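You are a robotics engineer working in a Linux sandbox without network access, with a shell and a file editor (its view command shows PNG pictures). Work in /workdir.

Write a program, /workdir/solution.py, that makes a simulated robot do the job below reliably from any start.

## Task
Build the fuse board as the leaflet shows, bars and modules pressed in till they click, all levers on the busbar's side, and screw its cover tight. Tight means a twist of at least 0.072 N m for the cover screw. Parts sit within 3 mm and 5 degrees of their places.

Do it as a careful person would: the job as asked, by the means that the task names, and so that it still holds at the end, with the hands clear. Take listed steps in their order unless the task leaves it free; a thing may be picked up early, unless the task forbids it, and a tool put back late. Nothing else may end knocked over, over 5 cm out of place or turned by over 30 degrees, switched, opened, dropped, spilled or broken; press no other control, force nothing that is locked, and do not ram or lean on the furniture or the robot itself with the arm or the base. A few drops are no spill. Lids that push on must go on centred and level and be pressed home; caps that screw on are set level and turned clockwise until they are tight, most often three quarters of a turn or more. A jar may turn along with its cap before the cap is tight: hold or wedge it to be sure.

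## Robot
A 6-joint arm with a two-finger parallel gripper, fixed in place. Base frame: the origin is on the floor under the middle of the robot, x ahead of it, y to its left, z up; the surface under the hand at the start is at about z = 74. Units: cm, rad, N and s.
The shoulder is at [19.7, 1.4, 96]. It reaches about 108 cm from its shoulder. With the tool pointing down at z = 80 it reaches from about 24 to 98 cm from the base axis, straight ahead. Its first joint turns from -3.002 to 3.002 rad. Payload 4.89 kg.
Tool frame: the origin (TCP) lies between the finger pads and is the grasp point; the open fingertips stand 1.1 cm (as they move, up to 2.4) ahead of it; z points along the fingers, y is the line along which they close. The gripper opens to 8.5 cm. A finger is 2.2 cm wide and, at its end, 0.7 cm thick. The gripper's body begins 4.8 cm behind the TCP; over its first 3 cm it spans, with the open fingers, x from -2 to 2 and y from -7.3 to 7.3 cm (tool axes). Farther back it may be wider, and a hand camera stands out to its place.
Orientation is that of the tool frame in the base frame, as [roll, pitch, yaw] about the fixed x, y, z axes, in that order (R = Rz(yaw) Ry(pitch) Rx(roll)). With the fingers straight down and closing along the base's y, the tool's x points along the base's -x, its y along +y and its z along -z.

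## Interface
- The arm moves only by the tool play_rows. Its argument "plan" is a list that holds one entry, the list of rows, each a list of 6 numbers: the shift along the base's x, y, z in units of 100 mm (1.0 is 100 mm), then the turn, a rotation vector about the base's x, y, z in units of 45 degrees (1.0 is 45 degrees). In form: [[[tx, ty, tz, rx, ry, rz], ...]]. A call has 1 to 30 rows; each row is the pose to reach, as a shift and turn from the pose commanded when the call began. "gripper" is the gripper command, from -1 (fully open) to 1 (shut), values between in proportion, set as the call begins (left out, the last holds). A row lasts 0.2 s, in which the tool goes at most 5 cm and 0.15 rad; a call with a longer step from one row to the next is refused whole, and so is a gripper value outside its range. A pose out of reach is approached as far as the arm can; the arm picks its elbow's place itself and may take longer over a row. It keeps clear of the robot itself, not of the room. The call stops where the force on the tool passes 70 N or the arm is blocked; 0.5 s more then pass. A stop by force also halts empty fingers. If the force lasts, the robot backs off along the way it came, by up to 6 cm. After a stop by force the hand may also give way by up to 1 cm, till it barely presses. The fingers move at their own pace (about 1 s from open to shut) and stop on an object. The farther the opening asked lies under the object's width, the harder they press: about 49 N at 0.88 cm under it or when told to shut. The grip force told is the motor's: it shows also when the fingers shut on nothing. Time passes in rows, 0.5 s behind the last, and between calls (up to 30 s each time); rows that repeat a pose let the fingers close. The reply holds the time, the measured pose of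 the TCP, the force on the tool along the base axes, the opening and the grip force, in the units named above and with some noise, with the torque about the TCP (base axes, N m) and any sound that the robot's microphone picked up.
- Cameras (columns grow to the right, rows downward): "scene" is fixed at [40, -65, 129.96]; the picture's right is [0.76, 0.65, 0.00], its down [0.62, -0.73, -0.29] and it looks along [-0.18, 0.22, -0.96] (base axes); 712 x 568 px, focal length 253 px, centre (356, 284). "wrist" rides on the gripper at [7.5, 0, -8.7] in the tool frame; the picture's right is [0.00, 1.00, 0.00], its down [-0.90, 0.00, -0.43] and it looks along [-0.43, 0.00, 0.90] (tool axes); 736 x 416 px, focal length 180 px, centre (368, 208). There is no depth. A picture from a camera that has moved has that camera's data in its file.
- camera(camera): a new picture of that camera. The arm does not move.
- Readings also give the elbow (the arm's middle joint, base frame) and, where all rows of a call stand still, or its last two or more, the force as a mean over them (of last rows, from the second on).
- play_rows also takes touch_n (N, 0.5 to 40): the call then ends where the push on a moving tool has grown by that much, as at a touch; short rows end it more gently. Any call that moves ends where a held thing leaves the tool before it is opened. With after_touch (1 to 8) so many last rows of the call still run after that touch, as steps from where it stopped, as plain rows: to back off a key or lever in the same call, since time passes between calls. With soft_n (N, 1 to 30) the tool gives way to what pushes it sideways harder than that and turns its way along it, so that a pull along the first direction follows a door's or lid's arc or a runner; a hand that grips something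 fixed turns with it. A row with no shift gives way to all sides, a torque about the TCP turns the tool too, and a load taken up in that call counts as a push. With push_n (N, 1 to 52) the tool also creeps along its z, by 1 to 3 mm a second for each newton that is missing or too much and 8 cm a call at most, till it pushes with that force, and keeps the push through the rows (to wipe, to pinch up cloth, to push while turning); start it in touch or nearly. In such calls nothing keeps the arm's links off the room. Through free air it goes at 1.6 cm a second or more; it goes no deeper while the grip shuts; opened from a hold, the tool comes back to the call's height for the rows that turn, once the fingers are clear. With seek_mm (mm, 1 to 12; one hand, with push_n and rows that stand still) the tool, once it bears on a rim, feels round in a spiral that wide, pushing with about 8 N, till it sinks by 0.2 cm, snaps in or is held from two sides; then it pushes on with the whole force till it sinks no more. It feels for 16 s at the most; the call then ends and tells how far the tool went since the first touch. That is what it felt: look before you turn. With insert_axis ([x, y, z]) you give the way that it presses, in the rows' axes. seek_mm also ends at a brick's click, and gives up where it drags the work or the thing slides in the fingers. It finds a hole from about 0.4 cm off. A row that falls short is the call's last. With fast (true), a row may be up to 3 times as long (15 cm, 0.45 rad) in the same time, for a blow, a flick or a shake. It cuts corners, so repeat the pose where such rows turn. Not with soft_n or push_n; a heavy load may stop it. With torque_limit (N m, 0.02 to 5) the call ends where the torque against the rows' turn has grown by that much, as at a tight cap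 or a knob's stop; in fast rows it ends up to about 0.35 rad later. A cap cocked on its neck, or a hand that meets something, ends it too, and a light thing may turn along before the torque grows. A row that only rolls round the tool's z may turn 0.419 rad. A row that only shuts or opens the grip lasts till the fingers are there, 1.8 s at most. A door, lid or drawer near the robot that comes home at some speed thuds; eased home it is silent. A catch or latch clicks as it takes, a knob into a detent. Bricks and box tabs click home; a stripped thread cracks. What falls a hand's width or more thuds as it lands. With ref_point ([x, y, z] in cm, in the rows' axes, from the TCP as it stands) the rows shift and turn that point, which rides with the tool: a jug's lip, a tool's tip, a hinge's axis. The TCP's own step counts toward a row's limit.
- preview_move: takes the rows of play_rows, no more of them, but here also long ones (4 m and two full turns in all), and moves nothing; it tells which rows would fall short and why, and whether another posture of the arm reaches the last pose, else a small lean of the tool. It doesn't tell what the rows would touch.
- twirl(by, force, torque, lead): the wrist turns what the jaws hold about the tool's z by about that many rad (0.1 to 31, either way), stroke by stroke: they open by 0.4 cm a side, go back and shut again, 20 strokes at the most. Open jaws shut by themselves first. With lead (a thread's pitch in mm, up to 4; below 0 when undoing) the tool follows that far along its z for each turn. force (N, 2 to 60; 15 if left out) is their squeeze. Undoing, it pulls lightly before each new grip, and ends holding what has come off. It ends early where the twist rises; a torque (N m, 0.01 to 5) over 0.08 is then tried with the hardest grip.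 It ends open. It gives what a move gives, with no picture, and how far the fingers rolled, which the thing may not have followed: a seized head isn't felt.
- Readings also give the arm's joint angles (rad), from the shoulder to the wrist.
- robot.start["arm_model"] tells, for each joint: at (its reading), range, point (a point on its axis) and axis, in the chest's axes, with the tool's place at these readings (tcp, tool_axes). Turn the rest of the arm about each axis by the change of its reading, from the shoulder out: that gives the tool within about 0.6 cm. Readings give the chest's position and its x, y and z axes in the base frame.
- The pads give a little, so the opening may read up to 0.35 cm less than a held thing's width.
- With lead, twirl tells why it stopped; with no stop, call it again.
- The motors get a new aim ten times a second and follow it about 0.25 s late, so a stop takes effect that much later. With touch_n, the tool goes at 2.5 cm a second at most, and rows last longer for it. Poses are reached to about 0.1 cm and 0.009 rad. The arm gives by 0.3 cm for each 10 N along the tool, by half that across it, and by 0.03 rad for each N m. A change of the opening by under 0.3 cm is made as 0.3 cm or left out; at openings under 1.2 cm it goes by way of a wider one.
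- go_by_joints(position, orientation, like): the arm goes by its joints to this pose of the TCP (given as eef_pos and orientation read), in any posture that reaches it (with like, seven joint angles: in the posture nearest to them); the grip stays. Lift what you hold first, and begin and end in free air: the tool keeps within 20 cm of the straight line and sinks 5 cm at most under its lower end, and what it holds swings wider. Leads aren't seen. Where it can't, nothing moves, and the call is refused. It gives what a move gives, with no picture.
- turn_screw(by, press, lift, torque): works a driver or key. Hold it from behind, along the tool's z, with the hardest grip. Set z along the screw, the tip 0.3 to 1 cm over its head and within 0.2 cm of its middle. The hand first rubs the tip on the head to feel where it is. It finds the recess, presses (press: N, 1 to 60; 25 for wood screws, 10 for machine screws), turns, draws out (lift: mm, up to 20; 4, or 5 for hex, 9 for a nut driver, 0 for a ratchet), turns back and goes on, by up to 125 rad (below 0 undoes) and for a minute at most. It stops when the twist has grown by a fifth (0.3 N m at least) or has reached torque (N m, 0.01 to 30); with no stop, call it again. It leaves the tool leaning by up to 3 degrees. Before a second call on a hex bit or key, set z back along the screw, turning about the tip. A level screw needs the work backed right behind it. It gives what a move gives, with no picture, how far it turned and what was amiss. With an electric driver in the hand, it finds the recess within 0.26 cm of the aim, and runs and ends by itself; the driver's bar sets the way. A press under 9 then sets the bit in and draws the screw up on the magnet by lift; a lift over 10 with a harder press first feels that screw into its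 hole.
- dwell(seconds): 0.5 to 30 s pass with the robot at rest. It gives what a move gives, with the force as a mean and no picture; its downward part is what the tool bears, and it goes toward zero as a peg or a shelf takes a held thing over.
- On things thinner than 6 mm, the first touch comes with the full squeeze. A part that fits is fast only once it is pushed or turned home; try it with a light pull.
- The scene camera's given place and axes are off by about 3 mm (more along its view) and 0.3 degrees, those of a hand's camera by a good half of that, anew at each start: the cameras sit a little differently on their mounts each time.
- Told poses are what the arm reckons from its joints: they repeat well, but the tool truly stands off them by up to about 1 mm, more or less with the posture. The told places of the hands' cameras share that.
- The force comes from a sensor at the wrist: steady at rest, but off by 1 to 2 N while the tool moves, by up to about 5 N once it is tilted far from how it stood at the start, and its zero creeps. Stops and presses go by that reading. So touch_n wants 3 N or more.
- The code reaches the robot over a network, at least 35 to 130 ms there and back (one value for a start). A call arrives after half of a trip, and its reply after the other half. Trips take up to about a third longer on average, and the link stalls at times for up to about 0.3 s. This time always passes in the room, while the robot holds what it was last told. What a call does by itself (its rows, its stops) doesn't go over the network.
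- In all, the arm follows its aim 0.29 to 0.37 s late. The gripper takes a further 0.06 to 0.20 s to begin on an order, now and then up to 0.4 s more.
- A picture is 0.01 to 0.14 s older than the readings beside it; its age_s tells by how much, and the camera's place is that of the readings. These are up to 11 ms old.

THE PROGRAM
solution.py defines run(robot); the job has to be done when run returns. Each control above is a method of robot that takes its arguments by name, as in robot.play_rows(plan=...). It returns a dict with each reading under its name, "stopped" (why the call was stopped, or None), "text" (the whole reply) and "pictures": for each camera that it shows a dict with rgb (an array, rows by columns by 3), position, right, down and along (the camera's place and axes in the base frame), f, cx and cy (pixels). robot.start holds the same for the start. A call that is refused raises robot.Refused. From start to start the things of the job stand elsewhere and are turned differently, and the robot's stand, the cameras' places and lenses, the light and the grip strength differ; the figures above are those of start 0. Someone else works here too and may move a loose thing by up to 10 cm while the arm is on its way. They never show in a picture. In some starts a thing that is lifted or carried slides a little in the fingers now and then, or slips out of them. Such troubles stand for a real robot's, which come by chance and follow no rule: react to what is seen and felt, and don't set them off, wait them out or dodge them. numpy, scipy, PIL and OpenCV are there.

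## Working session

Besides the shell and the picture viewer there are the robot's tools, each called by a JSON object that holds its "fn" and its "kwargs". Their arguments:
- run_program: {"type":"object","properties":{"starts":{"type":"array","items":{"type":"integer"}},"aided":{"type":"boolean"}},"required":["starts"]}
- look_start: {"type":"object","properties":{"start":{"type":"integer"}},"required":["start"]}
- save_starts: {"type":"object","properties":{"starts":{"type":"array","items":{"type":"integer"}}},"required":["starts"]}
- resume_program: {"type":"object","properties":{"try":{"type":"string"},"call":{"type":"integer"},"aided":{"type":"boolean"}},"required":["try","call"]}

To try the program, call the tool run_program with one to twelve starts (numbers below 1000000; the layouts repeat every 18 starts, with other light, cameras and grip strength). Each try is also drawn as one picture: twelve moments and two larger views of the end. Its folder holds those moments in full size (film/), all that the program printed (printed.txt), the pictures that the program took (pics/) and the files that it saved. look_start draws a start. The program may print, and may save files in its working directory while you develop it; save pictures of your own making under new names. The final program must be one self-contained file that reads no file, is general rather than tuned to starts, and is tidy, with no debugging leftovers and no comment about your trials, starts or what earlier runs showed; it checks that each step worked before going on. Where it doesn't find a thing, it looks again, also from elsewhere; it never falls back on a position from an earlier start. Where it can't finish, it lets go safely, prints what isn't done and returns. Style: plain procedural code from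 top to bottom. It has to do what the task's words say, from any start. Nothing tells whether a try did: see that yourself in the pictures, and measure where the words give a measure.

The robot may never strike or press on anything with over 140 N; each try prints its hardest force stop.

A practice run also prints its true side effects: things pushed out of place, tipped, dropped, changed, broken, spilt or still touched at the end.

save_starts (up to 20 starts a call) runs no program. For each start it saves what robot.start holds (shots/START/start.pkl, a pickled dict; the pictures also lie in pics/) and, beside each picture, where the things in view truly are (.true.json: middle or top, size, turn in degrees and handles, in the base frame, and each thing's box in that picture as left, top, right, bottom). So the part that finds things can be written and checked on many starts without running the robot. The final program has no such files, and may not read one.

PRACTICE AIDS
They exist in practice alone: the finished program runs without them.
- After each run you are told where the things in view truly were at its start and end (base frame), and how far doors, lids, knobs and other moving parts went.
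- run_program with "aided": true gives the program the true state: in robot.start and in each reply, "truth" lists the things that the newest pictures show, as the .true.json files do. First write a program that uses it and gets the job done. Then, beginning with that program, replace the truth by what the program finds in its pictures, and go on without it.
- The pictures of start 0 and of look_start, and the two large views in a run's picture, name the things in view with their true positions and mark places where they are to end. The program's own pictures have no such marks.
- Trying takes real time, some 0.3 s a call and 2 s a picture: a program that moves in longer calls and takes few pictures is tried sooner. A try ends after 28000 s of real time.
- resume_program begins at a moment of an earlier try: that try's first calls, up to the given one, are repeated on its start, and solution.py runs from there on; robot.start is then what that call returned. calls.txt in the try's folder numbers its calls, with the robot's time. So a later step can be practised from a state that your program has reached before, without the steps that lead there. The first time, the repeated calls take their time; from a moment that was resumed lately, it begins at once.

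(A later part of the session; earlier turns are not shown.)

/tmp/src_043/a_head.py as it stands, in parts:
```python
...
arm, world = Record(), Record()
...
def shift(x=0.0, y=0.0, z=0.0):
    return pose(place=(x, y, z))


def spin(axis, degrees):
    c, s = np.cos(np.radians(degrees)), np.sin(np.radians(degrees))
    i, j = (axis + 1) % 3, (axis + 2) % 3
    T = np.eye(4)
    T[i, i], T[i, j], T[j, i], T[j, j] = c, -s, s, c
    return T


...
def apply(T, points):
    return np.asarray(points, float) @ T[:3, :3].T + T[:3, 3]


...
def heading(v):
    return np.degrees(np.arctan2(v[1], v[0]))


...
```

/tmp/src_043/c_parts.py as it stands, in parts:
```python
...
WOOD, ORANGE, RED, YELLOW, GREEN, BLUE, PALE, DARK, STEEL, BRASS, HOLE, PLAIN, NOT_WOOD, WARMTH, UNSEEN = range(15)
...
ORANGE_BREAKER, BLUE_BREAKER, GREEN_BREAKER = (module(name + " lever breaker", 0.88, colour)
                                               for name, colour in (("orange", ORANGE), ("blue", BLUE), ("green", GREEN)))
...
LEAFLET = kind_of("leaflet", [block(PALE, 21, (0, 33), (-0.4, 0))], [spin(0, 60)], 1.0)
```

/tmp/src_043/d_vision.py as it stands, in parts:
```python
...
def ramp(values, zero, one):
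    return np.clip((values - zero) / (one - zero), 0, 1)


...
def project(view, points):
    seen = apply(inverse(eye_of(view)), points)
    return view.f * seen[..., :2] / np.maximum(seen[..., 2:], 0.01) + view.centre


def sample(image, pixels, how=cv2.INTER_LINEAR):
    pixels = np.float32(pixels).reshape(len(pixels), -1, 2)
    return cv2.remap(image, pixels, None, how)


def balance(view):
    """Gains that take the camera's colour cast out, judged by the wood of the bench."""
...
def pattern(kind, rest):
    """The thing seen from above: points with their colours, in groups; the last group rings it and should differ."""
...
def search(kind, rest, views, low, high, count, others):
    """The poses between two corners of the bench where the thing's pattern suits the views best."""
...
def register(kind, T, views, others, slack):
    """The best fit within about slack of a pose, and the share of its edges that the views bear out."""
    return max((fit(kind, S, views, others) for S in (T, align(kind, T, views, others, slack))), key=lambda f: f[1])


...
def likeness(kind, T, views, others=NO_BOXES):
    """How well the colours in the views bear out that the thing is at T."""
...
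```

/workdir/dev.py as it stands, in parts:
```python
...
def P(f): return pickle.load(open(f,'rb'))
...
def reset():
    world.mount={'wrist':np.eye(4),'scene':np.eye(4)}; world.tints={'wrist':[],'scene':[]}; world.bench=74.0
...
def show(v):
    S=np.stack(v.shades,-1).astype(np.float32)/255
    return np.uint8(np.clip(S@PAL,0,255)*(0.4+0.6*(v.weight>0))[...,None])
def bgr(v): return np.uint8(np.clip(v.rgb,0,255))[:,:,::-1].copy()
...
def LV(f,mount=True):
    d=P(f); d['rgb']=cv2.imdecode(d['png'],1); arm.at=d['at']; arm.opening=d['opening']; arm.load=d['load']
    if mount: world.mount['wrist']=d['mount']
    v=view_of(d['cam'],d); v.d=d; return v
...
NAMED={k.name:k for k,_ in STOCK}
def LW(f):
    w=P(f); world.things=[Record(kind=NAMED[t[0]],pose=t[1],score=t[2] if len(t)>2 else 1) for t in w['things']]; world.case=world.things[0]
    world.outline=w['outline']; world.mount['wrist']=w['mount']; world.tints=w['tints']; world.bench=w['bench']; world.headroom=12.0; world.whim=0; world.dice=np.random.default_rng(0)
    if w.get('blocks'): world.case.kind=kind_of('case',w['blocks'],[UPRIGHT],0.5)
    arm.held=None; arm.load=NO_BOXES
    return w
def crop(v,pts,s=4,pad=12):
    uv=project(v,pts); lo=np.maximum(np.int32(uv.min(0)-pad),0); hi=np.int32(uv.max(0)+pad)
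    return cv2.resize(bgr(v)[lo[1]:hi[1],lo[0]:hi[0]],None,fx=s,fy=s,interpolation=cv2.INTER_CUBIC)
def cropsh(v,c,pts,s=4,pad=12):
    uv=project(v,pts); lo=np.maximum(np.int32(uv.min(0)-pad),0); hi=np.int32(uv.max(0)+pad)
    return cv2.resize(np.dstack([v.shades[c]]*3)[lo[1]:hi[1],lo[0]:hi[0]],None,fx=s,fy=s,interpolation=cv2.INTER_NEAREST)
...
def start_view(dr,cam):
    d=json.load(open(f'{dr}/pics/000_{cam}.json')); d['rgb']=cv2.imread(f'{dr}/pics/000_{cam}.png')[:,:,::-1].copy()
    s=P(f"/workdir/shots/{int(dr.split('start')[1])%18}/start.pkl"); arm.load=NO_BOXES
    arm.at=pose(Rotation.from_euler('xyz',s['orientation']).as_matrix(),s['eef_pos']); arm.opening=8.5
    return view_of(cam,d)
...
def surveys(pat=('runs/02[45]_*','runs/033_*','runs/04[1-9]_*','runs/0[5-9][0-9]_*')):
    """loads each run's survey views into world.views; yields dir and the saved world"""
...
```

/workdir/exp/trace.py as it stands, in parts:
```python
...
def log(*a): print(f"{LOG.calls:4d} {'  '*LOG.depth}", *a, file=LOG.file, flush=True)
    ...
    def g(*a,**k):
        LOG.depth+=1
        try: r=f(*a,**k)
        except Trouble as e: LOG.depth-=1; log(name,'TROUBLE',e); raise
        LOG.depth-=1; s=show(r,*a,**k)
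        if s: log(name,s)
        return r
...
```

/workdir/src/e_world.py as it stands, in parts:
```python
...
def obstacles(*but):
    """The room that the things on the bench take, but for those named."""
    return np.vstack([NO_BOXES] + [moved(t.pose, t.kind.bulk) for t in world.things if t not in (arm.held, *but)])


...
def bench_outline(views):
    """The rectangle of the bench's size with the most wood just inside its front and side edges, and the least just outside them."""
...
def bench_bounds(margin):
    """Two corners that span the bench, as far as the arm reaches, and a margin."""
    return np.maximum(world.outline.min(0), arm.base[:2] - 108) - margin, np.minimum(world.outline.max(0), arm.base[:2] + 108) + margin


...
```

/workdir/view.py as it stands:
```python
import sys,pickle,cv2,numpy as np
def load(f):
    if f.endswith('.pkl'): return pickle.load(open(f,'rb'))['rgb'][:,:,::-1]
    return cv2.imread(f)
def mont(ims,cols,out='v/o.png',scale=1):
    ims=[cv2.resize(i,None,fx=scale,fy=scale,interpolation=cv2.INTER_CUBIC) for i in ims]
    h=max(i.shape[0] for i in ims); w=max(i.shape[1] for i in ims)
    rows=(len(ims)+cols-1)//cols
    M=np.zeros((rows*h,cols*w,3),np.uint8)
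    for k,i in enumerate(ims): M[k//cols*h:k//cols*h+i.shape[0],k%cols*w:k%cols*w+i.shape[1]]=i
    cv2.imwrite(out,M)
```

```bash
cd /workdir && cat > lt <<'EOF'
#!/bin/bash
./lg $1 $2 $3 ${4:-150} | grep -v "neighbours\|album" | sed 's/\[ /[/g' | awk '{ if ($2=="tap" && $3!="TROUBLE") {printf "%s%s,%s] ", $3,$5,$6} else print }' | cut -c1-700
EOF
chmod +x lt; ./lt 045_start112 580 702; echo; ./lt 045_start115 140 175;  ./lt 045_start115 250 380
```

```text
 580 grip [0.66, 0.71] view 105 changed [-0.04 -0.09 0. ] 0.0 err [-0. 0.12 -0.07] tyaw -134.0 tilt 0
 580 refit case True 0.66 view 105 moved [-0. 0.04] 0.1 err [0.05 0.08 -0. ] tyaw -134.0 tilt 0
0.51[0.03,0.5] 0.14[0.04,-0.03]  596 . [65.81 -37.86 83.66] F [-7.04 5.65 31.29] w 4.49 None ['heard: snap']
 597 press True z 9.66
 597 seat orange lever breaker h -0.01 off [-0.01 -0.09]
 601 install DONE orange lever breaker t 1440 real 1785 cpu 89
 613 confirm blue lever breaker True view 110 [41.24 -58.11 74. ] yaw -132.6 up [0. 0. 1.] err [0.04 0.09 -0.03] tyaw -132.0 tilt 0
 613 plan blue lever breaker last True w 4.44 back [0. 0. 1.] open 6.0/6.0 to [66.67 -37.01 76.5 ] yaw -134.2 up [0. 0. 1.] q [-0.7 0.7 1.5 2.1 1.6 1
 616 refit blue lever breaker True 0.88 view 111 moved [-0.03 0.03] 0.2 err [0.01 0.11 -0.03] tyaw -132.0 tilt 0
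 623 pick blue lever breaker w 4.49 grip 31.4
 625 grip [0.67, 0.77] view 112 changed [0. -0.11 0. ] 0.0 err [0.01 0.12 0.04] tyaw -134.0 tilt 0
 625 refit case True 0.67 view 112 moved [-0.01 0.04] 0.1 err [0.04 0.08 -0. ] tyaw -134.0 tilt 0
0.65[-1.69,0.49] 0.65[-1.8,0.01] 0.64[-1.75,-0.11] 0.62[-1.67,0.18] 0.63[-1.65,-0.18] 0.62[-1.73,0.26]  654 seat TROUBLE the blue lever breaker did not go into its place
 654 install TROUBLE the blue lever breaker did not go into its place
 657 grip [0.55, 0.77] view 113 changed [0.22 0. 0.1 ] 1.6 err [-0.01 0.08 -0.07] tyaw -133.0 tilt 2
 661 touch 0.62 over aim; z 7.26 F [-0.1 -0.7 1.2]
 667 recover done
 670 refit case True 0.68 view 114 moved [0.64 -1.02] 0.7 err [0.08 0.06 -0. ] tyaw -135.0 tilt 0
 672 confirm blue lever breaker True view 115 [41.27 -58.18 74. ] yaw -132.4 up [0. 0. 1.] err [-0.03 0.02 -0.03] tyaw -132.0 tilt 0
 672 plan blue lever breaker last True w 4.44 back [0. 0. 1.] open 6.0/6.0 to [67.31 -38. 76.5 ] yaw -134.8 up [0. 0. 1.] q [-0.7 0.7 1.4 2.1 1.6 -1.
 675 refit blue lever breaker True 0.86 view 116 moved [0.05 -0.05] 0.2 err [0.02 -0.03 -0.03] tyaw -132.0 tilt 0
 682 pick blue lever breaker w 4.49 grip 31.5
 684 grip [0.77, 0.8] view 117 changed [-0.02 -0.02 -0. ] 0.0 err [0.04 -0.02 0.08] tyaw -134.0 tilt 0
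 684 refit case True 0.66 view 117 moved [0.02 -0.03] 0.0 err [0.11 0.03 -0. ] tyaw -135.0 tilt 0
0.52[-1.78,0.47] 0.16[-1.75,-0.]  700 . [67.7 -37.6 83.74] F [-6.05 4.33 26.86] w 4.49 None ['heard: snap']
 701 press True z 9.74
 701 seat blue lever breaker h 0.03 off [-0.05 -0.03]

 144 confirm neutral bar True view 42 [13.28 -55.74 74.6 ] yaw -169.9 up [0. 1. 0.] err [-0.13 0.06 0. ] tyaw -170.0 tilt 90
 144 plan neutral bar last False w 8.0 back [0. 0.71 0.71] open 8.5/8.5 to [70.01 -15.99 74. ] yaw -45.0 up [0. 0. 1.] q [-0.2 1. 1.2 1.7 2.2 -0.8]
 147 refit neutral bar True 0.82 view 43 moved [-0.01 0. ] 0.2 err [-0.15 0.06 0. ] tyaw -170.0 tilt 90
 159 . [12.91 -53.87 76.24] F [-2.97 2.06 10.51] w 5.12 stopped in row 2: the held thing left the tool; the commanded pose is now the measured one []
 173 pick TROUBLE the fingers missed the neutral bar
 173 install TROUBLE the fingers missed the neutral bar
 174 recover done
0.15[5.46,6.62]  259 . [57.25 -43.54 81.24] F [-2.16 10.07 29.96] w 0.87 None ['heard: snap']
 260 press True z 7.24
 260 seat neutral bar h -0.04 off [-0.16 -0.01]
 264 install DONE neutral bar t 661 real 1008 cpu 83
 276 confirm earth bar True view 61 [28.06 -43.89 74.6 ] yaw -48.4 up [0. 1. 0.] err [-0.15 -0.1 0. ] tyaw -48.0 tilt 90
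 276 plan earth bar last False w 8.0 back [0. 0.87 0.5 ] open 8.5/8.5 to [12.01 -56.99 74. ] yaw -165.0 up [0. 0. 1.] q [-1.6 1.1 0.9 1. 1.8 -0.1]
 279 refit earth bar True 0.47 view 62 moved [-0.05 0. ] 0.5 err [-0.21 -0.09 0. ] tyaw -48.0 tilt 90
 289 pick earth bar w 8.0 grip 28.3
 291 grip [0.55, 0.46] view 63 changed [0.03 -0.05 0. ] 0.0 err [-0.06 -0.1 0.23] tyaw -165.0 tilt 1
 294 touch 0.93 over aim; z 2.06 F [4.3 0.1 3.3]
 301 confirm earth bar True view 64 [11.91 -56.91 74. ] yaw 15.7 up [0. 0. 1.] err [-0.09 0.09 0.02] tyaw -165.0 tilt 0
 301 plan earth bar last True w 0.9 back [0. 0. 1.] open 2.5/2.5 to [66.14 -36.73 77.25] yaw -142.7 up [0. 0. 1.] q [-0.7 0.7 1.5 2.2 1.6 -1.4]
 304 refit earth bar True 0.35 view 65 moved [-0. 0.01] 0.3 err [-0.09 0.1 0.02] tyaw -165.0 tilt 0
 311 pick earth bar w 0.87 grip 54.1
 314 grip [0.32, 0.46] view 66 changed [0. 0. 0.] 0.0 err [0.02 0.01 0.63] tyaw 37.0 tilt 1
 314 refit case True 0.52 view 66 moved [-0.08 -0.04] 0.0 err [-0.19 -0.01 0. ] tyaw -143.0 tilt 0
1.18[-5.57,7.12] 1.19[-5.7,7.14] 1.16[-5.49,7.1] 1.18[-5.74,7.11] 1.15[-5.31,7.11]  334 seat TROUBLE the earth bar did not go into its place
 334 install TROUBLE the earth bar did not go into its place
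 338 grip [0.43, 0.55] view 67 changed [-0.1 0. 0. ] 0.0 err [-0.22 -0.06 0.65] tyaw -165.0 tilt 1
 341 touch 1.34 over aim; z 4.69 F [-0.6 0.4 0. ]
 347 recover done
 349 refit case True 0.55 view 68 moved [0.07 0.01] 0.0 err [-0.13 0. 0. ] tyaw -143.0 tilt 0
 351 confirm earth bar True view 69 [12.03 -56.81 74. ] yaw -163.5 up [0. 0. 1.] err [-0.07 0.09 0.02] tyaw -165.0 tilt 0
 351 plan earth bar last True w 0.9 back [0. 0. 1.] open 2.5/2.5 to [66.13 -36.75 77.25] yaw 37.3 up [0. 0. 1.] q [-0.7 0.7 1.5 2.2 1.6 -1.4]
 354 refit earth bar True 0.45 view 70 moved [0.08 -0.27] 0.5 err [0.01 -0.18 0.02] tyaw -165.0 tilt 0
 361 pick earth bar w 0.87 grip 27.4
 364 grip [0.62, 0.47] view 71 changed [-0. 0.11 -0. ] 0.0 err [-0.09 0.09 -0.01] tyaw 37.0 tilt 0
 364 refit case True 0.55 view 71 moved [-0.05 -0.01] 0.0 err [-0.18 -0.01 0. ] tyaw -143.0 tilt 0
0.49[-5.52,7.12] 0.31[-5.6,6.61]  378 . [66.19 -36.82 81.24] F [-0.15 4.39 17.42] w 0.87 None ['heard: snap']
 379 press True z 7.24
 379 seat earth bar h -0.03 off [-0.05 0.01]
```

```bash
cd /workdir && cat lg; awk '$1>=380 && $1<=500' runs/045_start111/log.txt | sed 's/  */ /g' | grep -E "tap|press|grip|refit|pick" | cut -c1-100 | head -50; for r in runs/041_start7* runs/045*; do awk '/plan cable entry last True/{n=0;f=1} f&&/ tap /{n++} f&&/seat/{printf "%d%s ", n, ($3=="TROUBLE"?"X":""); f=0}' $r/log.txt; echo -n "| "; done; sed -n 150,175p runs/045_start115/calls.txt | cut -c1-150
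```

```text
#!/bin/bash
# lg RUN FROM TO [width]
sed 's/  */ /g' runs/$1*/log.txt | awk -v a=${2:-0} -v b=${3:-99999} '$1>=a && $1<=b' | grep -v "^ *[0-9]* find \| neighbours \|put done" | awk '/ tap /{n++; if(n>6) next} !/ tap /{n=0} {print}' | cut -c1-${4:-160}
 383 tap 2.82 at [-6.16 9.92 6.82] F [0.4 4.2 3.3]
 388 tap 3.01 at [-5.92 9.81 7.01] F [ 0.8 -0.7 1.4]
 391 tap 3.04 at [-5.94 9.92 7.04] F [ 0.3 -0.2 1. ]
 394 tap 2.39 at [-6.17 9.86 6.39] F [1.2 0.9 0.8]
 401 press False z 9.45
 406 tap 2.90 at [-5.96 9.9 6.9 ] F [1.9 0.6 0.9]
 411 tap 3.38 at [-6. 9.67 7.38] F [ 1.2 -2.7 2.5]
 415 tap 3.14 at [-5.97 10.02 7.14] F [-0.4 0.7 1.7]
 419 tap 3.16 at [-6.25 9.85 7.16] F [-0.3 -0.7 2.1]
 422 tap 2.76 at [-6.19 9.97 6.76] F [-0.3 -0.8 0.2]
 429 press False z 9.89
 434 tap 2.86 at [-5.93 9.83 6.86] F [ 0.1 -0.2 1.2]
 438 tap 3.00 at [-5.8 9.93 7. ] F [ 0.3 -0.5 0.9]
 441 tap 3.24 at [-6.16 9.72 7.24] F [ 0.2 -1.4 0.7]
 444 tap 3.12 at [-6.14 9.97 7.12] F [-2.3 1.9 1.9]
 447 tap 3.20 at [-5.92 9.77 7.2 ] F [ 1.1 -1.2 1.8]
 450 tap 3.24 at [-5.91 9.99 7.24] F [-0.7 0.2 0.9]
 453 tap 3.01 at [-6.26 9.91 7.01] F [-0.2 -1. 0.8]
 456 tap 3.02 at [-5.75 9.84 7.02] F [0.6 0.1 2.3]
 461 tap 3.43 at [-6.17 9.49 7.43] F [ 0.3 -1.2 2. ]
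 465 tap 3.44 at [-6.07 10.17 7.44] F [0.1 0.1 1.3]
 468 tap 3.44 at [-5.87 9.56 7.44] F [ 0.4 -0.7 1.6]
 471 tap 3.44 at [-5.92 10.18 7.44] F [0.2 0.1 1.4]
 474 tap 3.19 at [-6.24 9.78 7.19] F [ 0.9 -0.8 2.3]
 477 tap 3.20 at [-6.2 9.98 7.2 ] F [0.1 0.4 1.4]
 480 tap 3.26 at [-5.64 9.66 7.26] F [ 0.6 -0.8 1.5]
 483 tap 3.21 at [-5.7 9.99 7.21] F [-0.9 -0.3 1.8]
 486 tap 3.00 at [-6.25 9.81 7. ] F [-0.4 -1.5 1.4]
 489 tap 3.00 at [-6.23 9.94 7. ] F [0. 0.2 1.8]
 492 tap 2.98 at [-5.64 9.81 6.98] F [ 1.1 -0.8 2.6]
 495 tap 3.01 at [-5.63 9.91 7.01] F [ 0.1 -0.5 1.9]
 499 grip [0.48, 0.65] view 73 changed [0.08 0.02 0. ] 0.0 err [ 0.15 -0.06 0.06] tyaw -9.0 tilt 0
1 1 | 1 1 | 1 1 | 1 1 | 31X 31X | | | 1 1 | 1 1 | | 1 1 | 1 31X 1 | 1 1 | 1 1 | 1 1 | 2 2 | 1 1 | 1 1 | | 31X 7 3 | sed: can't read runs/045_start115/calls.txt: No such file or directory
```

```bash
cd /workdir && head -22 runs/045_start109/log.txt | cut -c1-150; head -14 runs/043_start103/log.txt | cut -c1-150; ls runs/045_start109 runs/045_start109/pics | head -30 | tr '\n' ' '; head -30 runs/045_start109/calls.txt | tr '\n' ';'; cat dev.py
```

```text
  11    find case [(0.39, [59.0, -36.6])]
  11    find cover [(0.6, [87.5, -13.0])]
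  11    find leaflet [(0.09, [73.2, -105.4])]
  15    find case [(0.42, [59.0, -36.6])]
  15    find cover [(0.6, [87.5, -13.0])]
  15    find leaflet [(0.12, [66.2, -109.5])]
  27    find case [(0.39, [59.2, -36.4])]
  27    find cover [(0.68, [87.5, -13.0])]
  27    find leaflet [(0.11, [66.2, -109.5])]
  27  survey TROUBLE the case and the leaflet were not found
  28  recover done
  38    find case [(0.45, [59.1, -36.6])]
  38    find cover [(0.69, [87.6, -12.9])]
  38    find leaflet [(0.22, [43.1, -18.2])]
  50    find case [(0.37, [58.7, -36.6])]
  65    find cover [(0.68, [87.3, -13.0])]
  65    find leaflet [(0.11, [65.7, -109.9])]
  65    find screwdriver [(0.33, [70.5, -8.2])]
  65    find main switch [(0.47, [38.8, -45.7])]
  65    find earth leakage switch [(0.54, [52.8, -75.9])]
  65    find earth bar [(0.57, [31.8, -52.2])]
  65    find neutral bar [(0.32, [40.6, -81.7])]
   1    find case []
   1    find cover [(0.77, [107.9, 9.5])]
   1    find leaflet [(0.21, [82.9, -90.5])]
   1    find case []
   1    find cover [(0.77, [107.9, 9.5])]
   1    find leaflet [(0.21, [82.9, -90.5])]
   5    find case []
   5    find cover [(0.28, [108.2, 9.1])]
   5    find leaflet [(0.43, [82.2, -27.3])]
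   5  survey TROUBLE the case and the leaflet were not found
   6  recover done
   8    find case [(0.25, [72.7, -11.0])]
   8    find cover [(0.62, [107.9, 9.5])]
   8    find leaflet [(0.33, [82.2, -27.2])]
runs/045_start109: calls.txt film film.png log.txt pics printed.txt solution.py state_0068.pkl view_001.pkl view_002.pkl view_003.pkl view_004.pkl view_005.pkl view_006.pkl view_007.pkl view_008.pkl view_009.pkl view_010.pkl view_011.pkl view_012.pkl view_013.pkl view_014.pkl view_015.pkl view_016.pkl view_017.pkl view_018.pkl view_019.pkl view_020.pkl view_021.pkl 1 6.6 s play_rows;2 6.8 s camera;3 10.0 s play_rows;4 10.1 s camera;5 13.3 s play_rows;6 13.5 s camera;7 16.7 s play_rows;8 16.8 s camera;9 20.0 s play_rows;10 20.1 s camera;11 26.7 s play_rows;12 26.8 s camera;13 30.8 s play_rows;14 31.0 s camera;15 38.9 s play_rows;16 39.0 s camera;17 42.2 s play_rows;18 42.4 s camera;19 45.6 s play_rows;20 45.7 s camera;21 48.9 s play_rows;22 49.0 s camera;23 52.3 s play_rows;24 52.4 s camera;25 55.6 s play_rows;26 55.7 s camera;27 60.4 s play_rows;28 63.4 s play_rows;29 63.6 s camera;30 66.4 s play_rows;import glob,pickle,sys,time
import numpy as np
src=''.join(open(f).read() for f in sorted(glob.glob('/workdir/src/*.py')))
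exec(compile(src,'solution','exec'),globals())
from view import mont
arm.aim=np.eye(4); arm.base=np.array([6,0,96.]); world.bench=74.0; arm.load=NO_BOXES; arm.held=None
RUNS={int(d.split('start')[1])%18:d for d in sorted(glob.glob('/workdir/runs/02[12]_start*')) if len(glob.glob(d+'/snap_c*'))}
KIND={'fuse board case':CASE,'fuse board cover':COVER,'busbar':BUSBAR,'cable entry':ENTRY,'blanking module':BLANK,'earth bar':EARTH_BAR,'neutral bar':NEUTRAL_BAR,'main switch':MAIN_SWITCH,'earth leakage switch':LEAKAGE_SWITCH,'orange lever breaker':ORANGE_BREAKER,'blue lever breaker':BLUE_BREAKER,'green lever breaker':GREEN_BREAKER}
def P(f): return pickle.load(open(f,'rb'))
def V(f,cam='wrist'):
    d=P(f) if isinstance(f,str) else f
    arm.at=pose(Rotation.from_euler('xyz',d['orientation']).as_matrix(),d['eef_pos']); arm.opening=d.get('opening',d.get('gripper_width',8.5))
    return view_of(cam,d['pictures'][cam] if 'pictures' in d else d)
def reset():
    world.mount={'wrist':np.eye(4),'scene':np.eye(4)}; world.tints={'wrist':[],'scene':[]}; world.bench=74.0
reset()
PAL=np.array([(60,110,150),(0,140,255),(0,0,255),(0,255,255),(0,255,0),(255,80,0),(255,255,255),(120,0,120),(0,0,0),(0,150,150),(0,0,0),(0,0,0)],np.float32)
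def show(v):
    S=np.stack(v.shades,-1).astype(np.float32)/255
    return np.uint8(np.clip(S@PAL,0,255)*(0.4+0.6*(v.weight>0))[...,None])
def bgr(v): return np.uint8(np.clip(v.rgb,0,255))[:,:,::-1].copy()
def overlay(v,kind,T,others=NO_BOXES,s=4,pad=10):
    pts=apply(T,kind.points); uv=project(v,pts); seen=in_sight(v,pts,np.vstack([moved(T,kind.boxes),others]))
    im=cv2.resize(bgr(v),None,fx=s,fy=s,interpolation=cv2.INTER_CUBIC)
    for u in uv[seen]: cv2.circle(im,(int(((u[0]+.5)*s-.5)*16),int(((u[1]+.5)*s-.5)*16)),14,(255,0,255),-1,cv2.LINE_AA,4)
    lo=np.maximum((uv.min(0)-pad)*s,0).astype(int); hi=((uv.max(0)+pad)*s).astype(int)
    return im[lo[1]:hi[1],lo[0]:hi[0]]
def LV(f,mount=True):
    d=P(f); d['rgb']=cv2.imdecode(d['png'],1); arm.at=d['at']; arm.opening=d['opening']; arm.load=d['load']
    if mount: world.mount['wrist']=d['mount']
    v=view_of(d['cam'],d); v.d=d; return v
def LS(dr):
    s=P(dr+'/start.pkl'); arm.base=np.array(s['chest position'])+6*np.array(s['chest axes'][0]); arm.load=NO_BOXES
    return s,[V(s,c) for c in s['pictures']]
NAMED={k.name:k for k,_ in STOCK}
def LW(f):
    w=P(f); world.things=[Record(kind=NAMED[t[0]],pose=t[1],score=t[2] if len(t)>2 else 1) for t in w['things']]; world.case=world.things[0]
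    world.outline=w['outline']; world.mount['wrist']=w['mount']; world.tints=w['tints']; world.bench=w['bench']; world.headroom=12.0; world.whim=0; world.dice=np.random.default_rng(0)
    if w.get('blocks'): world.case.kind=kind_of('case',w['blocks'],[UPRIGHT],0.5)
    arm.held=None; arm.load=NO_BOXES
    return w
def crop(v,pts,s=4,pad=12):
    uv=project(v,pts); lo=np.maximum(np.int32(uv.min(0)-pad),0); hi=np.int32(uv.max(0)+pad)
    return cv2.resize(bgr(v)[lo[1]:hi[1],lo[0]:hi[0]],None,fx=s,fy=s,interpolation=cv2.INTER_CUBIC)
def cropsh(v,c,pts,s=4,pad=12):
    uv=project(v,pts); lo=np.maximum(np.int32(uv.min(0)-pad),0); hi=np.int32(uv.max(0)+pad)
    return cv2.resize(np.dstack([v.shades[c]]*3)[lo[1]:hi[1],lo[0]:hi[0]],None,fx=s,fy=s,interpolation=cv2.INTER_NEAREST)
def truth(v,name,near=None):
    m=[q for q in v.d['truth'] if name in q['name']]
    return m[0] if near is None else min(m,key=lambda q:np.linalg.norm(q['centre']-near))
FULL=kind_of('case',CASE.blocks+[(c,b+s.site[:3,3]) for s in STEPS if s.kind is not SCREW for c,b in s.kind.blocks],[UPRIGHT],.5)
def layouts():
    for dr in sorted(glob.glob('/workdir/runs/02[45]_*')):
        reset(); w=LW(dr+'/world.pkl'); s=P(dr+'/start.pkl'); arm.base=np.array(s['chest position'])+6*np.array(s['chest axes'][0])
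        yield dr
def sub(f,a,b):
    s=open(f).read(); assert s.count(a)==1,(f,a,s.count(a)); open(f,'w').write(s.replace(a,b))
import re as _re, json
def start_view(dr,cam):
    d=json.load(open(f'{dr}/pics/000_{cam}.json')); d['rgb']=cv2.imread(f'{dr}/pics/000_{cam}.png')[:,:,::-1].copy()
    s=P(f"/workdir/shots/{int(dr.split('start')[1])%18}/start.pkl"); arm.load=NO_BOXES
    arm.at=pose(Rotation.from_euler('xyz',s['orientation']).as_matrix(),s['eef_pos']); arm.opening=8.5
    return view_of(cam,d)
def true_parts(dr):
    n=int(dr.split('start')[1])%18; txt=open('/workdir/starts.txt').read().split('=== start ')[n+1]
    return [(m[0],np.array(eval(m[1])),float(m[2]),float(m[3])) for m in _re.findall(r'\n   ([a-z ]+) (\[.*?\]) \[.*?\] (\S+) (\S+)',txt)]
def surveys(pat=('runs/02[45]_*','runs/033_*','runs/04[1-9]_*','runs/0[5-9][0-9]_*')):
    """loads each run's survey views into world.views; yields dir and the saved world"""
    for dr in sorted(sum((glob.glob('/workdir/'+p) for p in pat),[])):
        st=sorted(glob.glob(dr+'/state_00*'))
        if not st or not glob.glob(dr+'/view_010*'): continue
        reset(); w=LW(st[0]); s=P(f"/workdir/shots/{int(dr.split('start')[1])%18}/start.pkl")
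        arm.base=np.array(s['chest position'])+6*np.array(s['chest axes'][0])
        world.views=[start_view(dr,c) for c in ('scene','wrist')]
        for f in sorted(glob.glob(dr+'/view_*'))[:26]:
            d=P(f)
            if abs(np.linalg.norm(d['at'][:3,2]-(0,0,-1)))<0.65 and d['position'][2]-74>32.5 and not d.get('held'): world.views.append(LV(f,False))
        yield dr,w
```

```bash
cd /workdir && cat > t50.py <<'EOF'
from dev import *
ims=[]
for dr in ('runs/045_start109','runs/043_start103'):
    reset(); s=P(f"/workdir/shots/{int(dr.split('start')[1])%18}/start.pkl"); arm.base=np.array(s['chest position'])+6*np.array(s['chest axes'][0])
    world.views=[start_view(dr,c) for c in ('scene','wrist')]
    o=bench_outline(world.views); print(o.round(0).tolist(), LW(sorted(glob.glob(dr+'/state_00*'))[0])['outline'].round(0).tolist())
    v=world.views[0]; im=bgr(v)
    cv2.polylines(im,[np.int32(project(v,np.c_[o,[74]*4]))],True,(255,0,255))
    ims+= [im[100:,200:], show(v)[100:,200:]]
cv2.imwrite('v/o.png',np.vstack([np.hstack(ims[:2]),np.hstack(ims[2:])]))
EOF
python t50.py
```

```text
[[1.0, -60.0], [51.0, -110.0], [135.0, -25.0], [86.0, 25.0]] [[1.0, -61.0], [51.0, -110.0], [135.0, -24.0], [85.0, 25.0]]Traceback (most recent call last):
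  File "/workdir/t50.py", line 9, in <module>
    ims+= [im[100:,200:], show(v)[100:,200:]]
                          ~~~~^^^
  File "/workdir/dev.py", line 20, in show
    return np.uint8(np.clip(S@PAL,0,255)*(0.4+0.6*(v.weight>0))[...,None])
                            ~^~~~
ValueError: matmul: Input operand 1 has a mismatch in its core dimension 0, with gufunc signature (n?,k),(k,m?)->(n?,m?) (size 12 is different from 14)
```

View /workdir/v/o.png

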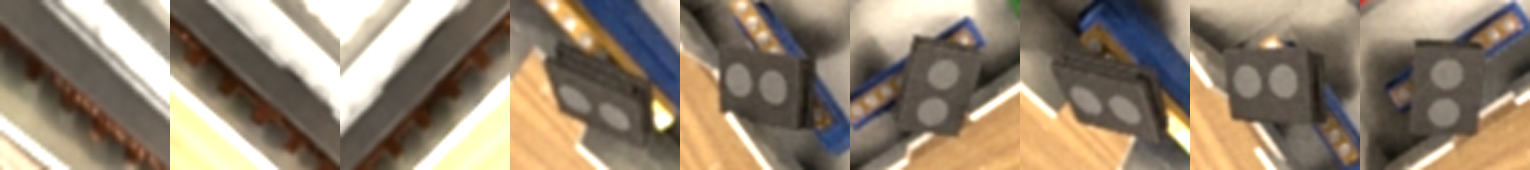

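```bash
cd /workdir && cat > t50.py <<'EOF'
from dev import *
ims=[]
for dr in ('runs/045_start109','runs/043_start103'):
    reset(); s=P(f"/workdir/shots/{int(dr.split('start')[1])%18}/start.pkl"); arm.base=np.array(s['chest position'])+6*np.array(s['chest axes'][0])
    world.views=[start_view(dr,c) for c in ('scene','wrist')]
    o=bench_outline(world.views); print(o.round(0).tolist(), P(sorted(glob.glob(dr+'/state_00*'))[0])['outline'].round(0).tolist())
    v=world.views[0]; im=bgr(v)
    cv2.polylines(im,[np.int32(project(v,np.c_[o,[74]*4]))],True,(255,0,255))
    ims+= [im[150:,250:], np.dstack([v.shades[PALE]]*3)[150:,250:]]
cv2.imwrite('v/o.png',np.vstack([np.hstack(ims[:2]),np.hstack(ims[2:])]))
EOF
python t50.py
```

```text
[[1.0, -60.0], [51.0, -110.0], [135.0, -25.0], [86.0, 25.0]] [[1.0, -61.0], [51.0, -110.0], [135.0, -24.0], [85.0, 25.0]]
[[36.0, -58.0], [77.0, -114.0], [174.0, -44.0], [133.0, 13.0]] [[11.0, -35.0], [60.0, -84.0], [145.0, 1.0], [96.0, 50.0]]
```

View /workdir/v/o.png

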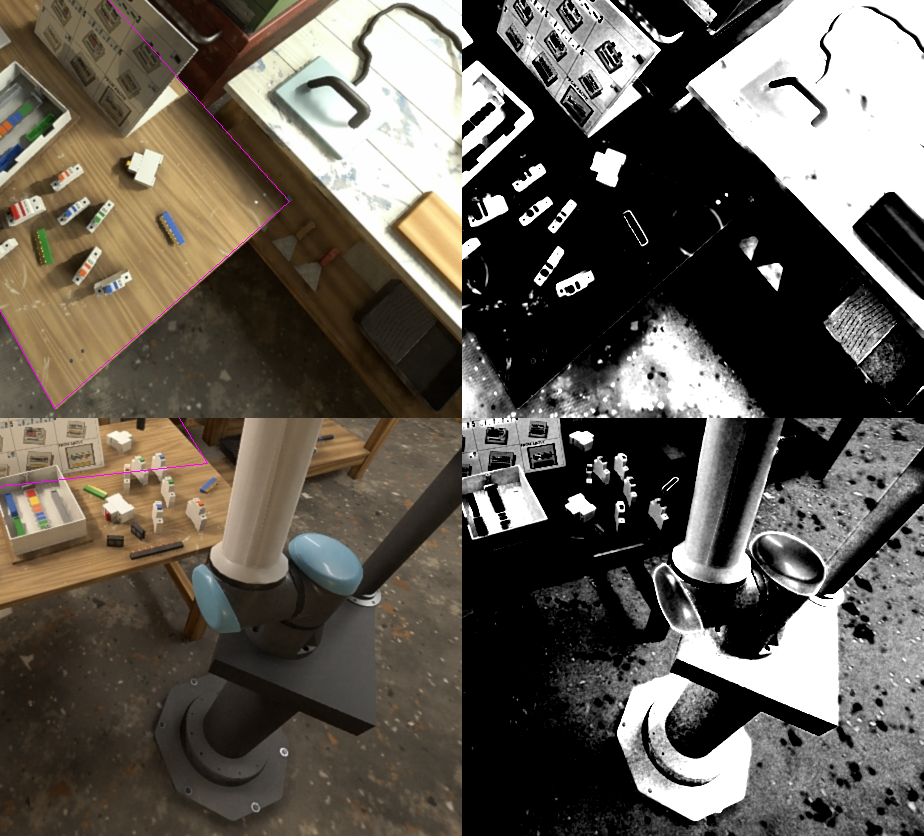

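```bash
cd /workdir && cat > t51.py <<'EOF'
from dev import *
for dr in sorted(glob.glob('runs/04[1-5]_start*')):
    st=sorted(glob.glob(dr+'/state_00*'))
    if not st or '044' in dr: continue
    w=P(st[0]); o=w['outline']
    r={n:(round(cv2.pointPolygonTest(o,tuple(apply(T,NAMED[n].middle)[:2]),True)),round(float(s),2)) for n,T,s in w['things'] if n in('case','cover','leaflet')}
    print(dr[5:],list(r.values()),len(w['things']),end=' | ')
EOF
python t51.py; cat > t52.py <<'EOF'
from dev import *
for dr,w in surveys(('runs/045_start109',)):
    print(len(world.views)); world.things=world.things[:2]; others=obstacles()
    T0=shift(82.1,-58,74)@spin(2,-133+90)@LEAFLET.rests[0]
    for T in [T0,shift(82.1,-58,74)@spin(2,-133-90)@LEAFLET.rests[0]]+search(LEAFLET,LEAFLET.rests[0],world.views,*bench_bounds(16),10,others):
        sharp=sorted(world.views,key=lambda v:-sample(v.weight,project(v,apply(T,[LEAFLET.middle])))[0,0])[:12]
        S,sh=register(LEAFLET,T,sharp,others,2.5)
        print(apply(T,LEAFLET.middle).round(1),round(heading(T[:3,0])),apply(S,LEAFLET.middle).round(1),round(heading(S[:3,0])),round(sh,2),round(likeness(LEAFLET,S,world.views,others),2))
EOF
python t52.py
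```

```text
041_start72 [(26, 0.42), (6, 0.54), (27, 0.82)] 21 | 041_start73 [(24, 0.48), (10, 0.46), (25, 0.66)] 21 | 041_start74 [(24, 0.25), (13, 0.5), (20, 0.74)] 21 | 041_start75 [(22, 0.37), (-1, 0.16), (-2, 0.25)] 18 | 041_start76 [(25, 0.35), (7, 0.36), (24, 0.8)] 21 | 041_start77 [(23, 0.46), (11, 0.42), (20, 0.51)] 20 | 041_start78 [(28, 0.44), (20, 0.09)] 20 | 041_start79 [(27, 0.27), (-1, 0.39), (2, 0.23)] 21 | 041_start80 [(25, 0.48), (17, 0.31), (20, 0.79)] 21 | 041_start81 [(28, 0.33), (9, 0.38), (27, 0.62)] 21 | 041_start82 [(26, 0.28), (4, 0.22), (24, 0.57)] 21 | 041_start83 [(22, 0.41), (9, 0.4), (23, 0.73)] 21 | 042_start100 [(26, 0.36), (24, 0.68), (5, 0.33)] 21 | 042_start101 [(22, 0.39), (23, 0.79), (8, 0.43)] 21 | 042_start90 [(26, 0.52), (27, 0.66), (5, 0.51)] 21 | 042_start91 [(24, 0.38), (25, 0.67), (12, 0.26)] 21 | 042_start92 [(24, 0.24), (-1, 0.15), (2, 0.24)] 21 | 042_start93 [(2, 0.42), (-15, 0.36)] 14 | 042_start94 [(25, 0.23), (24, 0.54), (8, 0.34)] 21 | 042_start95 [(23, 0.46), (18, 0.67), (8, 0.44)] 20 | 042_start96 [(28, 0.32), (20, 0.44), (13, 0.32)] 21 | 042_start97 [(27, 0.55), (20, 0.81), (12, 0.41)] 21 | 042_start98 [(25, 0.34), (20, 0.61), (17, 0.42)] 21 | 042_start99 [(28, 0.38), (27, 0.73), (9, 0.44)] 21 | 043_start102 [(29, 0.16), (24, 0.18), (15, 0.42)] 21 | 043_start103 [(27, 0.25), (20, 0.43), (16, 0.44)] 20 | 043_start104 [(27, 0.33), (26, 0.73), (17, 0.33)] 21 | 043_start105 [(22, 0.48), (29, 0.57), (14, 0.36)] 21 | 045_start108 [(26, 0.22), (28, 0.7), (16, 0.52)] 21 | 045_start109 [(24, 0.45), (25, 0.68)] 20 | 045_start110 [(25, 0.36), (22, 0.69), (21, 0.39)] 21 | 045_start111 [(22, 0.25), (21, 0.37), (14, 0.35)] 19 | 045_start112 [(25, 0.27), (27, 0.64), (14, 0.31)] 21 | 045_start113 [(23, 0.34), (19, 0.78), (17, 0.47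)] 21 | 045_start114 [(28, 0.42), (20, 0.65), (19, 0.4)] 21 | 045_start115 [(27, 0.42), (20, 0.53), (15, 0.31)] 21 | 045_start116 [(25, 0.39), (20, 0.74), (22, 0.41)] 21 | 045_start117 [(28, 0.49), (27, 0.78), (16, 0.51)] 21 | 045_start118 [(26, 0.43), (26, 0.71), (15, 0.36)] 21 | 045_start119 [(22, 0.2), (25, 0.63), (15, 0.29)] 21 | 23
[ 82.1 -58.   88.4] -43 [ 82.  -58.   88.4] -43 0.19 0.38
[ 82.1 -58.   88.4] 137 [ 81.1 -60.4  88.4] 137 0.17 0.13
[  69.9 -114.    88.4] -135 [  72.6 -115.4   88.4] -135 0.33 0.4
[  66.9 -114.    88.4] 175 [  65.  -116.4   88.4] 177 0.2 0.48
[  74.9 -114.    88.4] 175 [  72.5 -116.4   88.4] 178 0.17 0.41
[ -5.1 -66.   88.4] 110 [ -4.1 -67.6  88.4] 116 0.19 0.44
[ 37.9 -12.   88.4] 40 [ 38.4 -10.9  88.4] 45 0.27 0.65
[ -4.1 -81.   88.4] 35 [ -4.2 -81.1  88.4] 35 0.18 0.44
[ -9.1 -82.   88.4] 35 [ -8.1 -80.   88.4] 41 0.15 0.61
[50.9 -5.  88.4] 55 [53.4 -7.5 88.4] 55 0.19 0.13
[ 80.9 -59.   88.4] -130 [ 81.3 -57.1  88.4] -133 0.44 0.46
[53.9  6.  88.4] 45 [55.9  6.8 88.4] 45 0.41 0.51
```

```bash
cd /workdir && awk '$1>=636 && $1<=820' runs/045_start117/log.txt | sed 's/  */ /g; s/lever breaker/lb/g' | grep -v "album\| tap \|refit case" | cut -c1-165 | head -64
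```

```text
 637 find orange lb [(0.71, [29.2, -65.5])]
 637 confirm orange lb True view 97 [ 29.21 -65.52 74. ] yaw -135.2 up [0. 0. 1.] err [-0.09 0.08 -0.03] tyaw -135.0 tilt 0
 637 neighbours [0.83, 0.76, 0.83, 0.81, 0.92, 0.77] True
 637 plan orange lb last True w 4.44 back [0. 0. 1.] open 6.0/6.0 to [ 61.92 -45.84 76.5 ] yaw -137.5 up [0. 0. 1.] q [-0.9 0.7 1.4 2.1 1.6 1.5]
 640 refit orange lb True 0.81 view 98 moved [ 0.03 -0.01] 0.0 err [-0.05 0.07 -0.03] tyaw -135.0 tilt 0
 647 pick orange lb w 4.46 grip 27.6
 648 . [ 29.6 -65.23 93.23] F [ 1.3 -1.3 -1.4] w 4.0 stopped in row 4: the held thing left the tool; the commanded pose is now the measured one []
 648 install TROUBLE the orange lb slipped out of the fingers
 657 find orange lb [(0.89, [35.9, -56.0])]
 659 find orange lb [(0.2, [37.8, -49.0])]
 659 confirm orange lb False view 101 [ 29.3 -65.56 86. ] yaw -135.4 up [-0. 0. 1.] err [-3.51 -2.46 13.67] tyaw -133.0 tilt 68
 668 any 1 orange lb case 4 score 0.08 [22. -8.4 4.3] tilt 113 err [-8.99 7.73 0.4 ] tyaw -139.0 tilt 0
 676 any 2 orange lb bench 4 score 0.62 [ 24.1 -11.2 0.8] tilt 90 err [ 5.09 10.47 -1.36] tyaw -133.0 tilt 68
 678 find orange lb [(0.15, [39.7, -49.5])]
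 678 confirm orange lb False view 110 [ 35.93 -55.97 74.86] yaw 94.9 up [ 1. 0. -0.01] err [ 5.09 10.47 -1.36] tyaw -133.0 tilt 68
 678 find_again orange lb True astray False [ 24.1 -11.2 0.8] tilt 90
 678 recover done
 682 find orange lb [(0.12, [35.9, -56.0])]
 682 confirm orange lb False view 112 [ 35.93 -55.97 74.86] yaw 94.9 up [ 1. 0. -0.01] err [ 5.09 10.47 -1.36] tyaw -133.0 tilt 68
 686 find orange lb [(0.19, [37.9, -49.1])]
 688 find orange lb [(0.64, [35.9, -56.0])]
 688 confirm orange lb True view 115 [ 35.92 -55.99 74.88] yaw -120.3 up [1. 0. 0.] err [ 5.07 10.46 -1.32] tyaw -133.0 tilt 68
 688 find_again orange lb True astray False [ 24.2 -11.2 0.9] tilt 90
 692 find green lb []
 701 any 3 green lb case 4 score 0.08 [21.3 -7.7 5.7] tilt 103 err [7.04 5.36 3.82] tyaw -133.0 tilt 74
 709 any 4 green lb bench 4 score 1.18 [34.9 -7. 2.1] tilt 69 err [-2.51 -4.31 0.22] tyaw -133.0 tilt 74
 709 find_again green lb True astray True [34.9 -7. 2.1] tilt 69
 709 neighbours [0.19, 0.16, 0.15, 0.12, 0.16, 0.1, 0.12, 0.41, 0.41, 0.15, 0.14, 0.17, 0.19, 0.6] False
 709 plan orange lb last False w 4.44 back [0.87 0. 0.5 ] open 6.0/6.0 to [ 64.99 -19. 74. ] yaw 45.0 up [0. 0. 1.] q [-0.2 0.9 1.2 1.4 2.4 -0.7]
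 712 refit orange lb True 0.82 view 126 moved [0.04 0.04] 0.0 err [ 5.11 10.5 -1.32] tyaw -133.0 tilt 68
 719 pick orange lb w 4.54 grip 28.3
 722 grip [0.73, 0.76] view 127 changed [-0.04 0.07 0. ] 0.0 err [14.53 42.1 11.88] tyaw -139.0 tilt 0
 725 touch 1.0 over aim; z 7.35 F [-0.2 -3.9 1.1]
 730 put done
 732 find orange lb []
 732 confirm orange lb False view 128 [ 65.01 -18.95 74. ] yaw 45.0 up [0. 0. 1.] err [ 1.461e+01 4.205e+01 -3.000e-02] tyaw -139.0 tilt 0
 736 find orange lb [(0.07, [67.3, -18.0])]
 738 find orange lb [(0.09, [68.2, -18.5])]
 738 confirm orange lb False view 131 [ 65.01 -18.95 74. ] yaw 45.0 up [0. 0. 1.] err [ 1.461e+01 4.205e+01 -3.000e-02] tyaw -139.0 tilt 0
 747 any 5 orange lb case 4 score 0.56 [-18.6 -17.8 3.9] tilt 0 err [ 1.458e+01 4.210e+01 -2.000e-02] tyaw -139.0 tilt 0
 749 find orange lb [(0.12, [65.0, -19.0])]
 749 confirm orange lb False view 136 [ 64.99 -18.88 74. ] yaw 45.2 up [0. 0. 1.] err [ 1.458e+01 4.210e+01 -2.000e-02] tyaw -139.0 tilt 0
 749 find_again orange lb True astray False [-18.6 -17.8 3.9] tilt 0
 749 neighbours [0.8, 0.62, 0.79, 0.69] True
 749 plan orange lb last True w 4.44 back [0. 0. 1.] open 6.0/6.0 to [ 61.9 -45.84 76.5 ] yaw -137.5 up [0. 0. 1.] q [-0.9 0.7 1.4 2.1 1.6 1.5]
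 752 refit orange lb True 0.88 view 137 moved [-0.02 -0.06] 0.0 err [ 1.457e+01 4.204e+01 -2.000e-02] tyaw -139.0 tilt 0
 763 pick orange lb w 4.46 grip 26.9
 766 grip [0.67, 0.71] view 138 changed [-0.01 -0.01 0. ] 0.0 err [11.51 15.15 11.96] tyaw -139.0 tilt 0
 790 press False z 9.51
 811 press False z 9.34
 812 touch -0.17 over aim; z 9.53 F [ 5. -0.5 -2.2]
 813 seat orange lb h -0.13 off [ 0. -0.03]
 817 install DONE orange lb t 2055 real 2772 cpu 167
```

```bash
cd /workdir && grep -h -A3 "press False" runs/04[1-5]*/log.txt | grep -B3 " seat [a-z ]* h " | grep -v "seat cover\|seat cable\|^--" | sed 's/  */ /g' | awk '/seat/{print}' | head -20; cat > t53.py <<'EOF'
from dev import *
import re
for dr in sorted(glob.glob('runs/04[15]_start*')):
    m=re.findall(r'confirm orange lever breaker True view (\d+) \[(.*?)\] yaw (\S+) up \[0. 0. 1.\]',open(dr+'/log.txt').read())
    if not m: continue
    n,p,yaw=m[0]; d=P(f'{dr}/view_{int(n):03d}.pkl'); world.tints=d['tints']; v=LV(f'{dr}/view_{int(n):03d}.pkl')
    T=shift(*map(float,p.split()))@spin(2,float(yaw))
    rgb=v.rgb*(1+(balance(v)-1)*ramp(v.rgb[...,1:2],255,235)); hsv=cv2.cvtColor(rgb,cv2.COLOR_RGB2HSV)
    lev=sample(hsv,project(v,apply(T,[(x,-0.96,7.75) for x in(-.3,0,.3)])))[:,0].mean(0)
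    w=(abs(hsv[...,0]-30)<14)&(hsv[...,1]>.25)&(v.weight>.3*v.weight.max())&(hsv[...,2]>40)
    print(dr[5:],lev.round(2),'wood hue',np.percentile(hsv[w][:,0],[2,10,50]).round(0),'sat',np.percentile(hsv[w][:,1],[50,90,98]).round(2),'orange',(v.shades[ORANGE][w].mean()/255).round(2))
EOF
python t53.py
```

```text
 694 seat main switch h 0.14 off [-0.03 -0.27]
 223 seat busbar h -0.16 off [-0.12 0.11]
 813 seat orange lever breaker h -0.13 off [ 0. -0.03]
1073 seat blue lever breaker h -0.60 off [ 0.01 -0.05]
1497 seat green lever breaker h -0.25 off [-0.03 0.01]
041_start72 [ 22.65   0.79 213.13] wood hue [30. 31. 33.] sat [0.41 0.45 0.49] orange 0.01
041_start73 [ 22.99   0.77 220.43] wood hue [29. 30. 33.] sat [0.42 0.48 0.58] orange 0.01
041_start74 [ 23.94   0.68 227.98] wood hue [30. 32. 34.] sat [0.38 0.43 0.49] orange 0.01
041_start75 [ 27.36   0.61 235.29] wood hue [30. 32. 34.] sat [0.38 0.42 0.57] orange 0.01
041_start79 [ 23.29   0.74 239.52] wood hue [29. 31. 33.] sat [0.43 0.49 0.55] orange 0.01
041_start80 [ 22.64   0.81 202.92] wood hue [30. 31. 33.] sat [0.41 0.45 0.52] orange 0.01
041_start82 [ 23.54   0.74 241.34] wood hue [29. 30. 32.] sat [0.39 0.43 0.47] orange 0.01
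041_start83 [ 21.98   0.8  185.3 ] wood hue [29. 30. 32.] sat [0.39 0.43 0.47] orange 0.01
045_start108 [ 22.64   0.8  219.78] wood hue [30. 31. 33.] sat [0.4  0.44 0.49] orange 0.01
045_start110 [ 22.8    0.79 232.82] wood hue [30. 32. 34.] sat [0.39 0.42 0.43] orange 0.01
045_start111 [ 24.32   0.72 229.25] wood hue [29. 31. 33.] sat [0.41 0.45 0.48] orange 0.01
045_start112 [ 22.91   0.79 230.15] wood hue [30. 31. 33.] sat [0.39 0.43 0.52] orange 0.01
045_start113 [ 22.85   0.73 227.32] wood hue [29. 31. 33.] sat [0.4  0.42 0.45] orange 0.01
045_start114 [ 25.05   0.75 241.94] wood hue [30. 31. 34.] sat [0.39 0.42 0.44] orange 0.01
045_start115 [ 22.52   0.8  210.5 ] wood hue [30. 31. 33.] sat [0.39 0.42 0.62] orange 0.01
045_start116 [ 22.3    0.79 193.86] wood hue [29. 31. 33.] sat [0.41 0.45 0.52] orange 0.01
045_start117 [ 27.25   0.76 226.23] wood hue [29. 31. 33.] sat [0.39 0.43 0.52] orange 0.01
045_start119 [ 22.69   0.76 214.61] wood hue [22. 30. 33.] sat [0.41 0.44 0.52] orange 0.03
```

```bash
cd /workdir && cat > t54.py <<'EOF'
from dev import *
dr='runs/045_start117'; ims=[]
for n in (99,100,115,112):
    d=P(f'{dr}/view_{n:03d}.pkl'); world.tints=d['tints']; v=LV(f'{dr}/view_{n:03d}.pkl')
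    pts=np.array([(35.9+a,-56+b,75) for a in(-7,7) for b in(-7,7)])
    a=crop(v,pts,3,2); b=cropsh(v,ORANGE,pts,3,2); ims.append(cv2.resize(np.vstack([a,b]),(300,600)))
cv2.imwrite('v/o.png',np.hstack(ims))
print([(len(g),set(g[:,3])) for g in pattern(ORANGE_BREAKER,ORANGE_BREAKER.rests[1])])
print([(q['name'],np.round(q['centre'],1),q['tilt']) for q in d['truth'] if 'breaker' in q['name']])
EOF
python t54.py
```

```text
[(28, {np.float64(1.0)}), (40, {np.float64(6.0)}), (40, {np.float64(1.0), np.float64(6.0)})]
[('orange lever breaker', array([ 32.8, -63.1,  76.2]), 68), ('orange lever breaker', array([ 50.4, -61. ,  77.9]), 0), ('blue lever breaker', array([ 37.9, -52.7,  74.9]), 90), ('blue lever breaker', array([ 28.2, -70.9,  77.9]), 0), ('green lever breaker', array([ 38.6, -73.1,  77.9]), 0), ('green lever breaker', array([ 35.3, -58.7,  75.9]), 74)]
```

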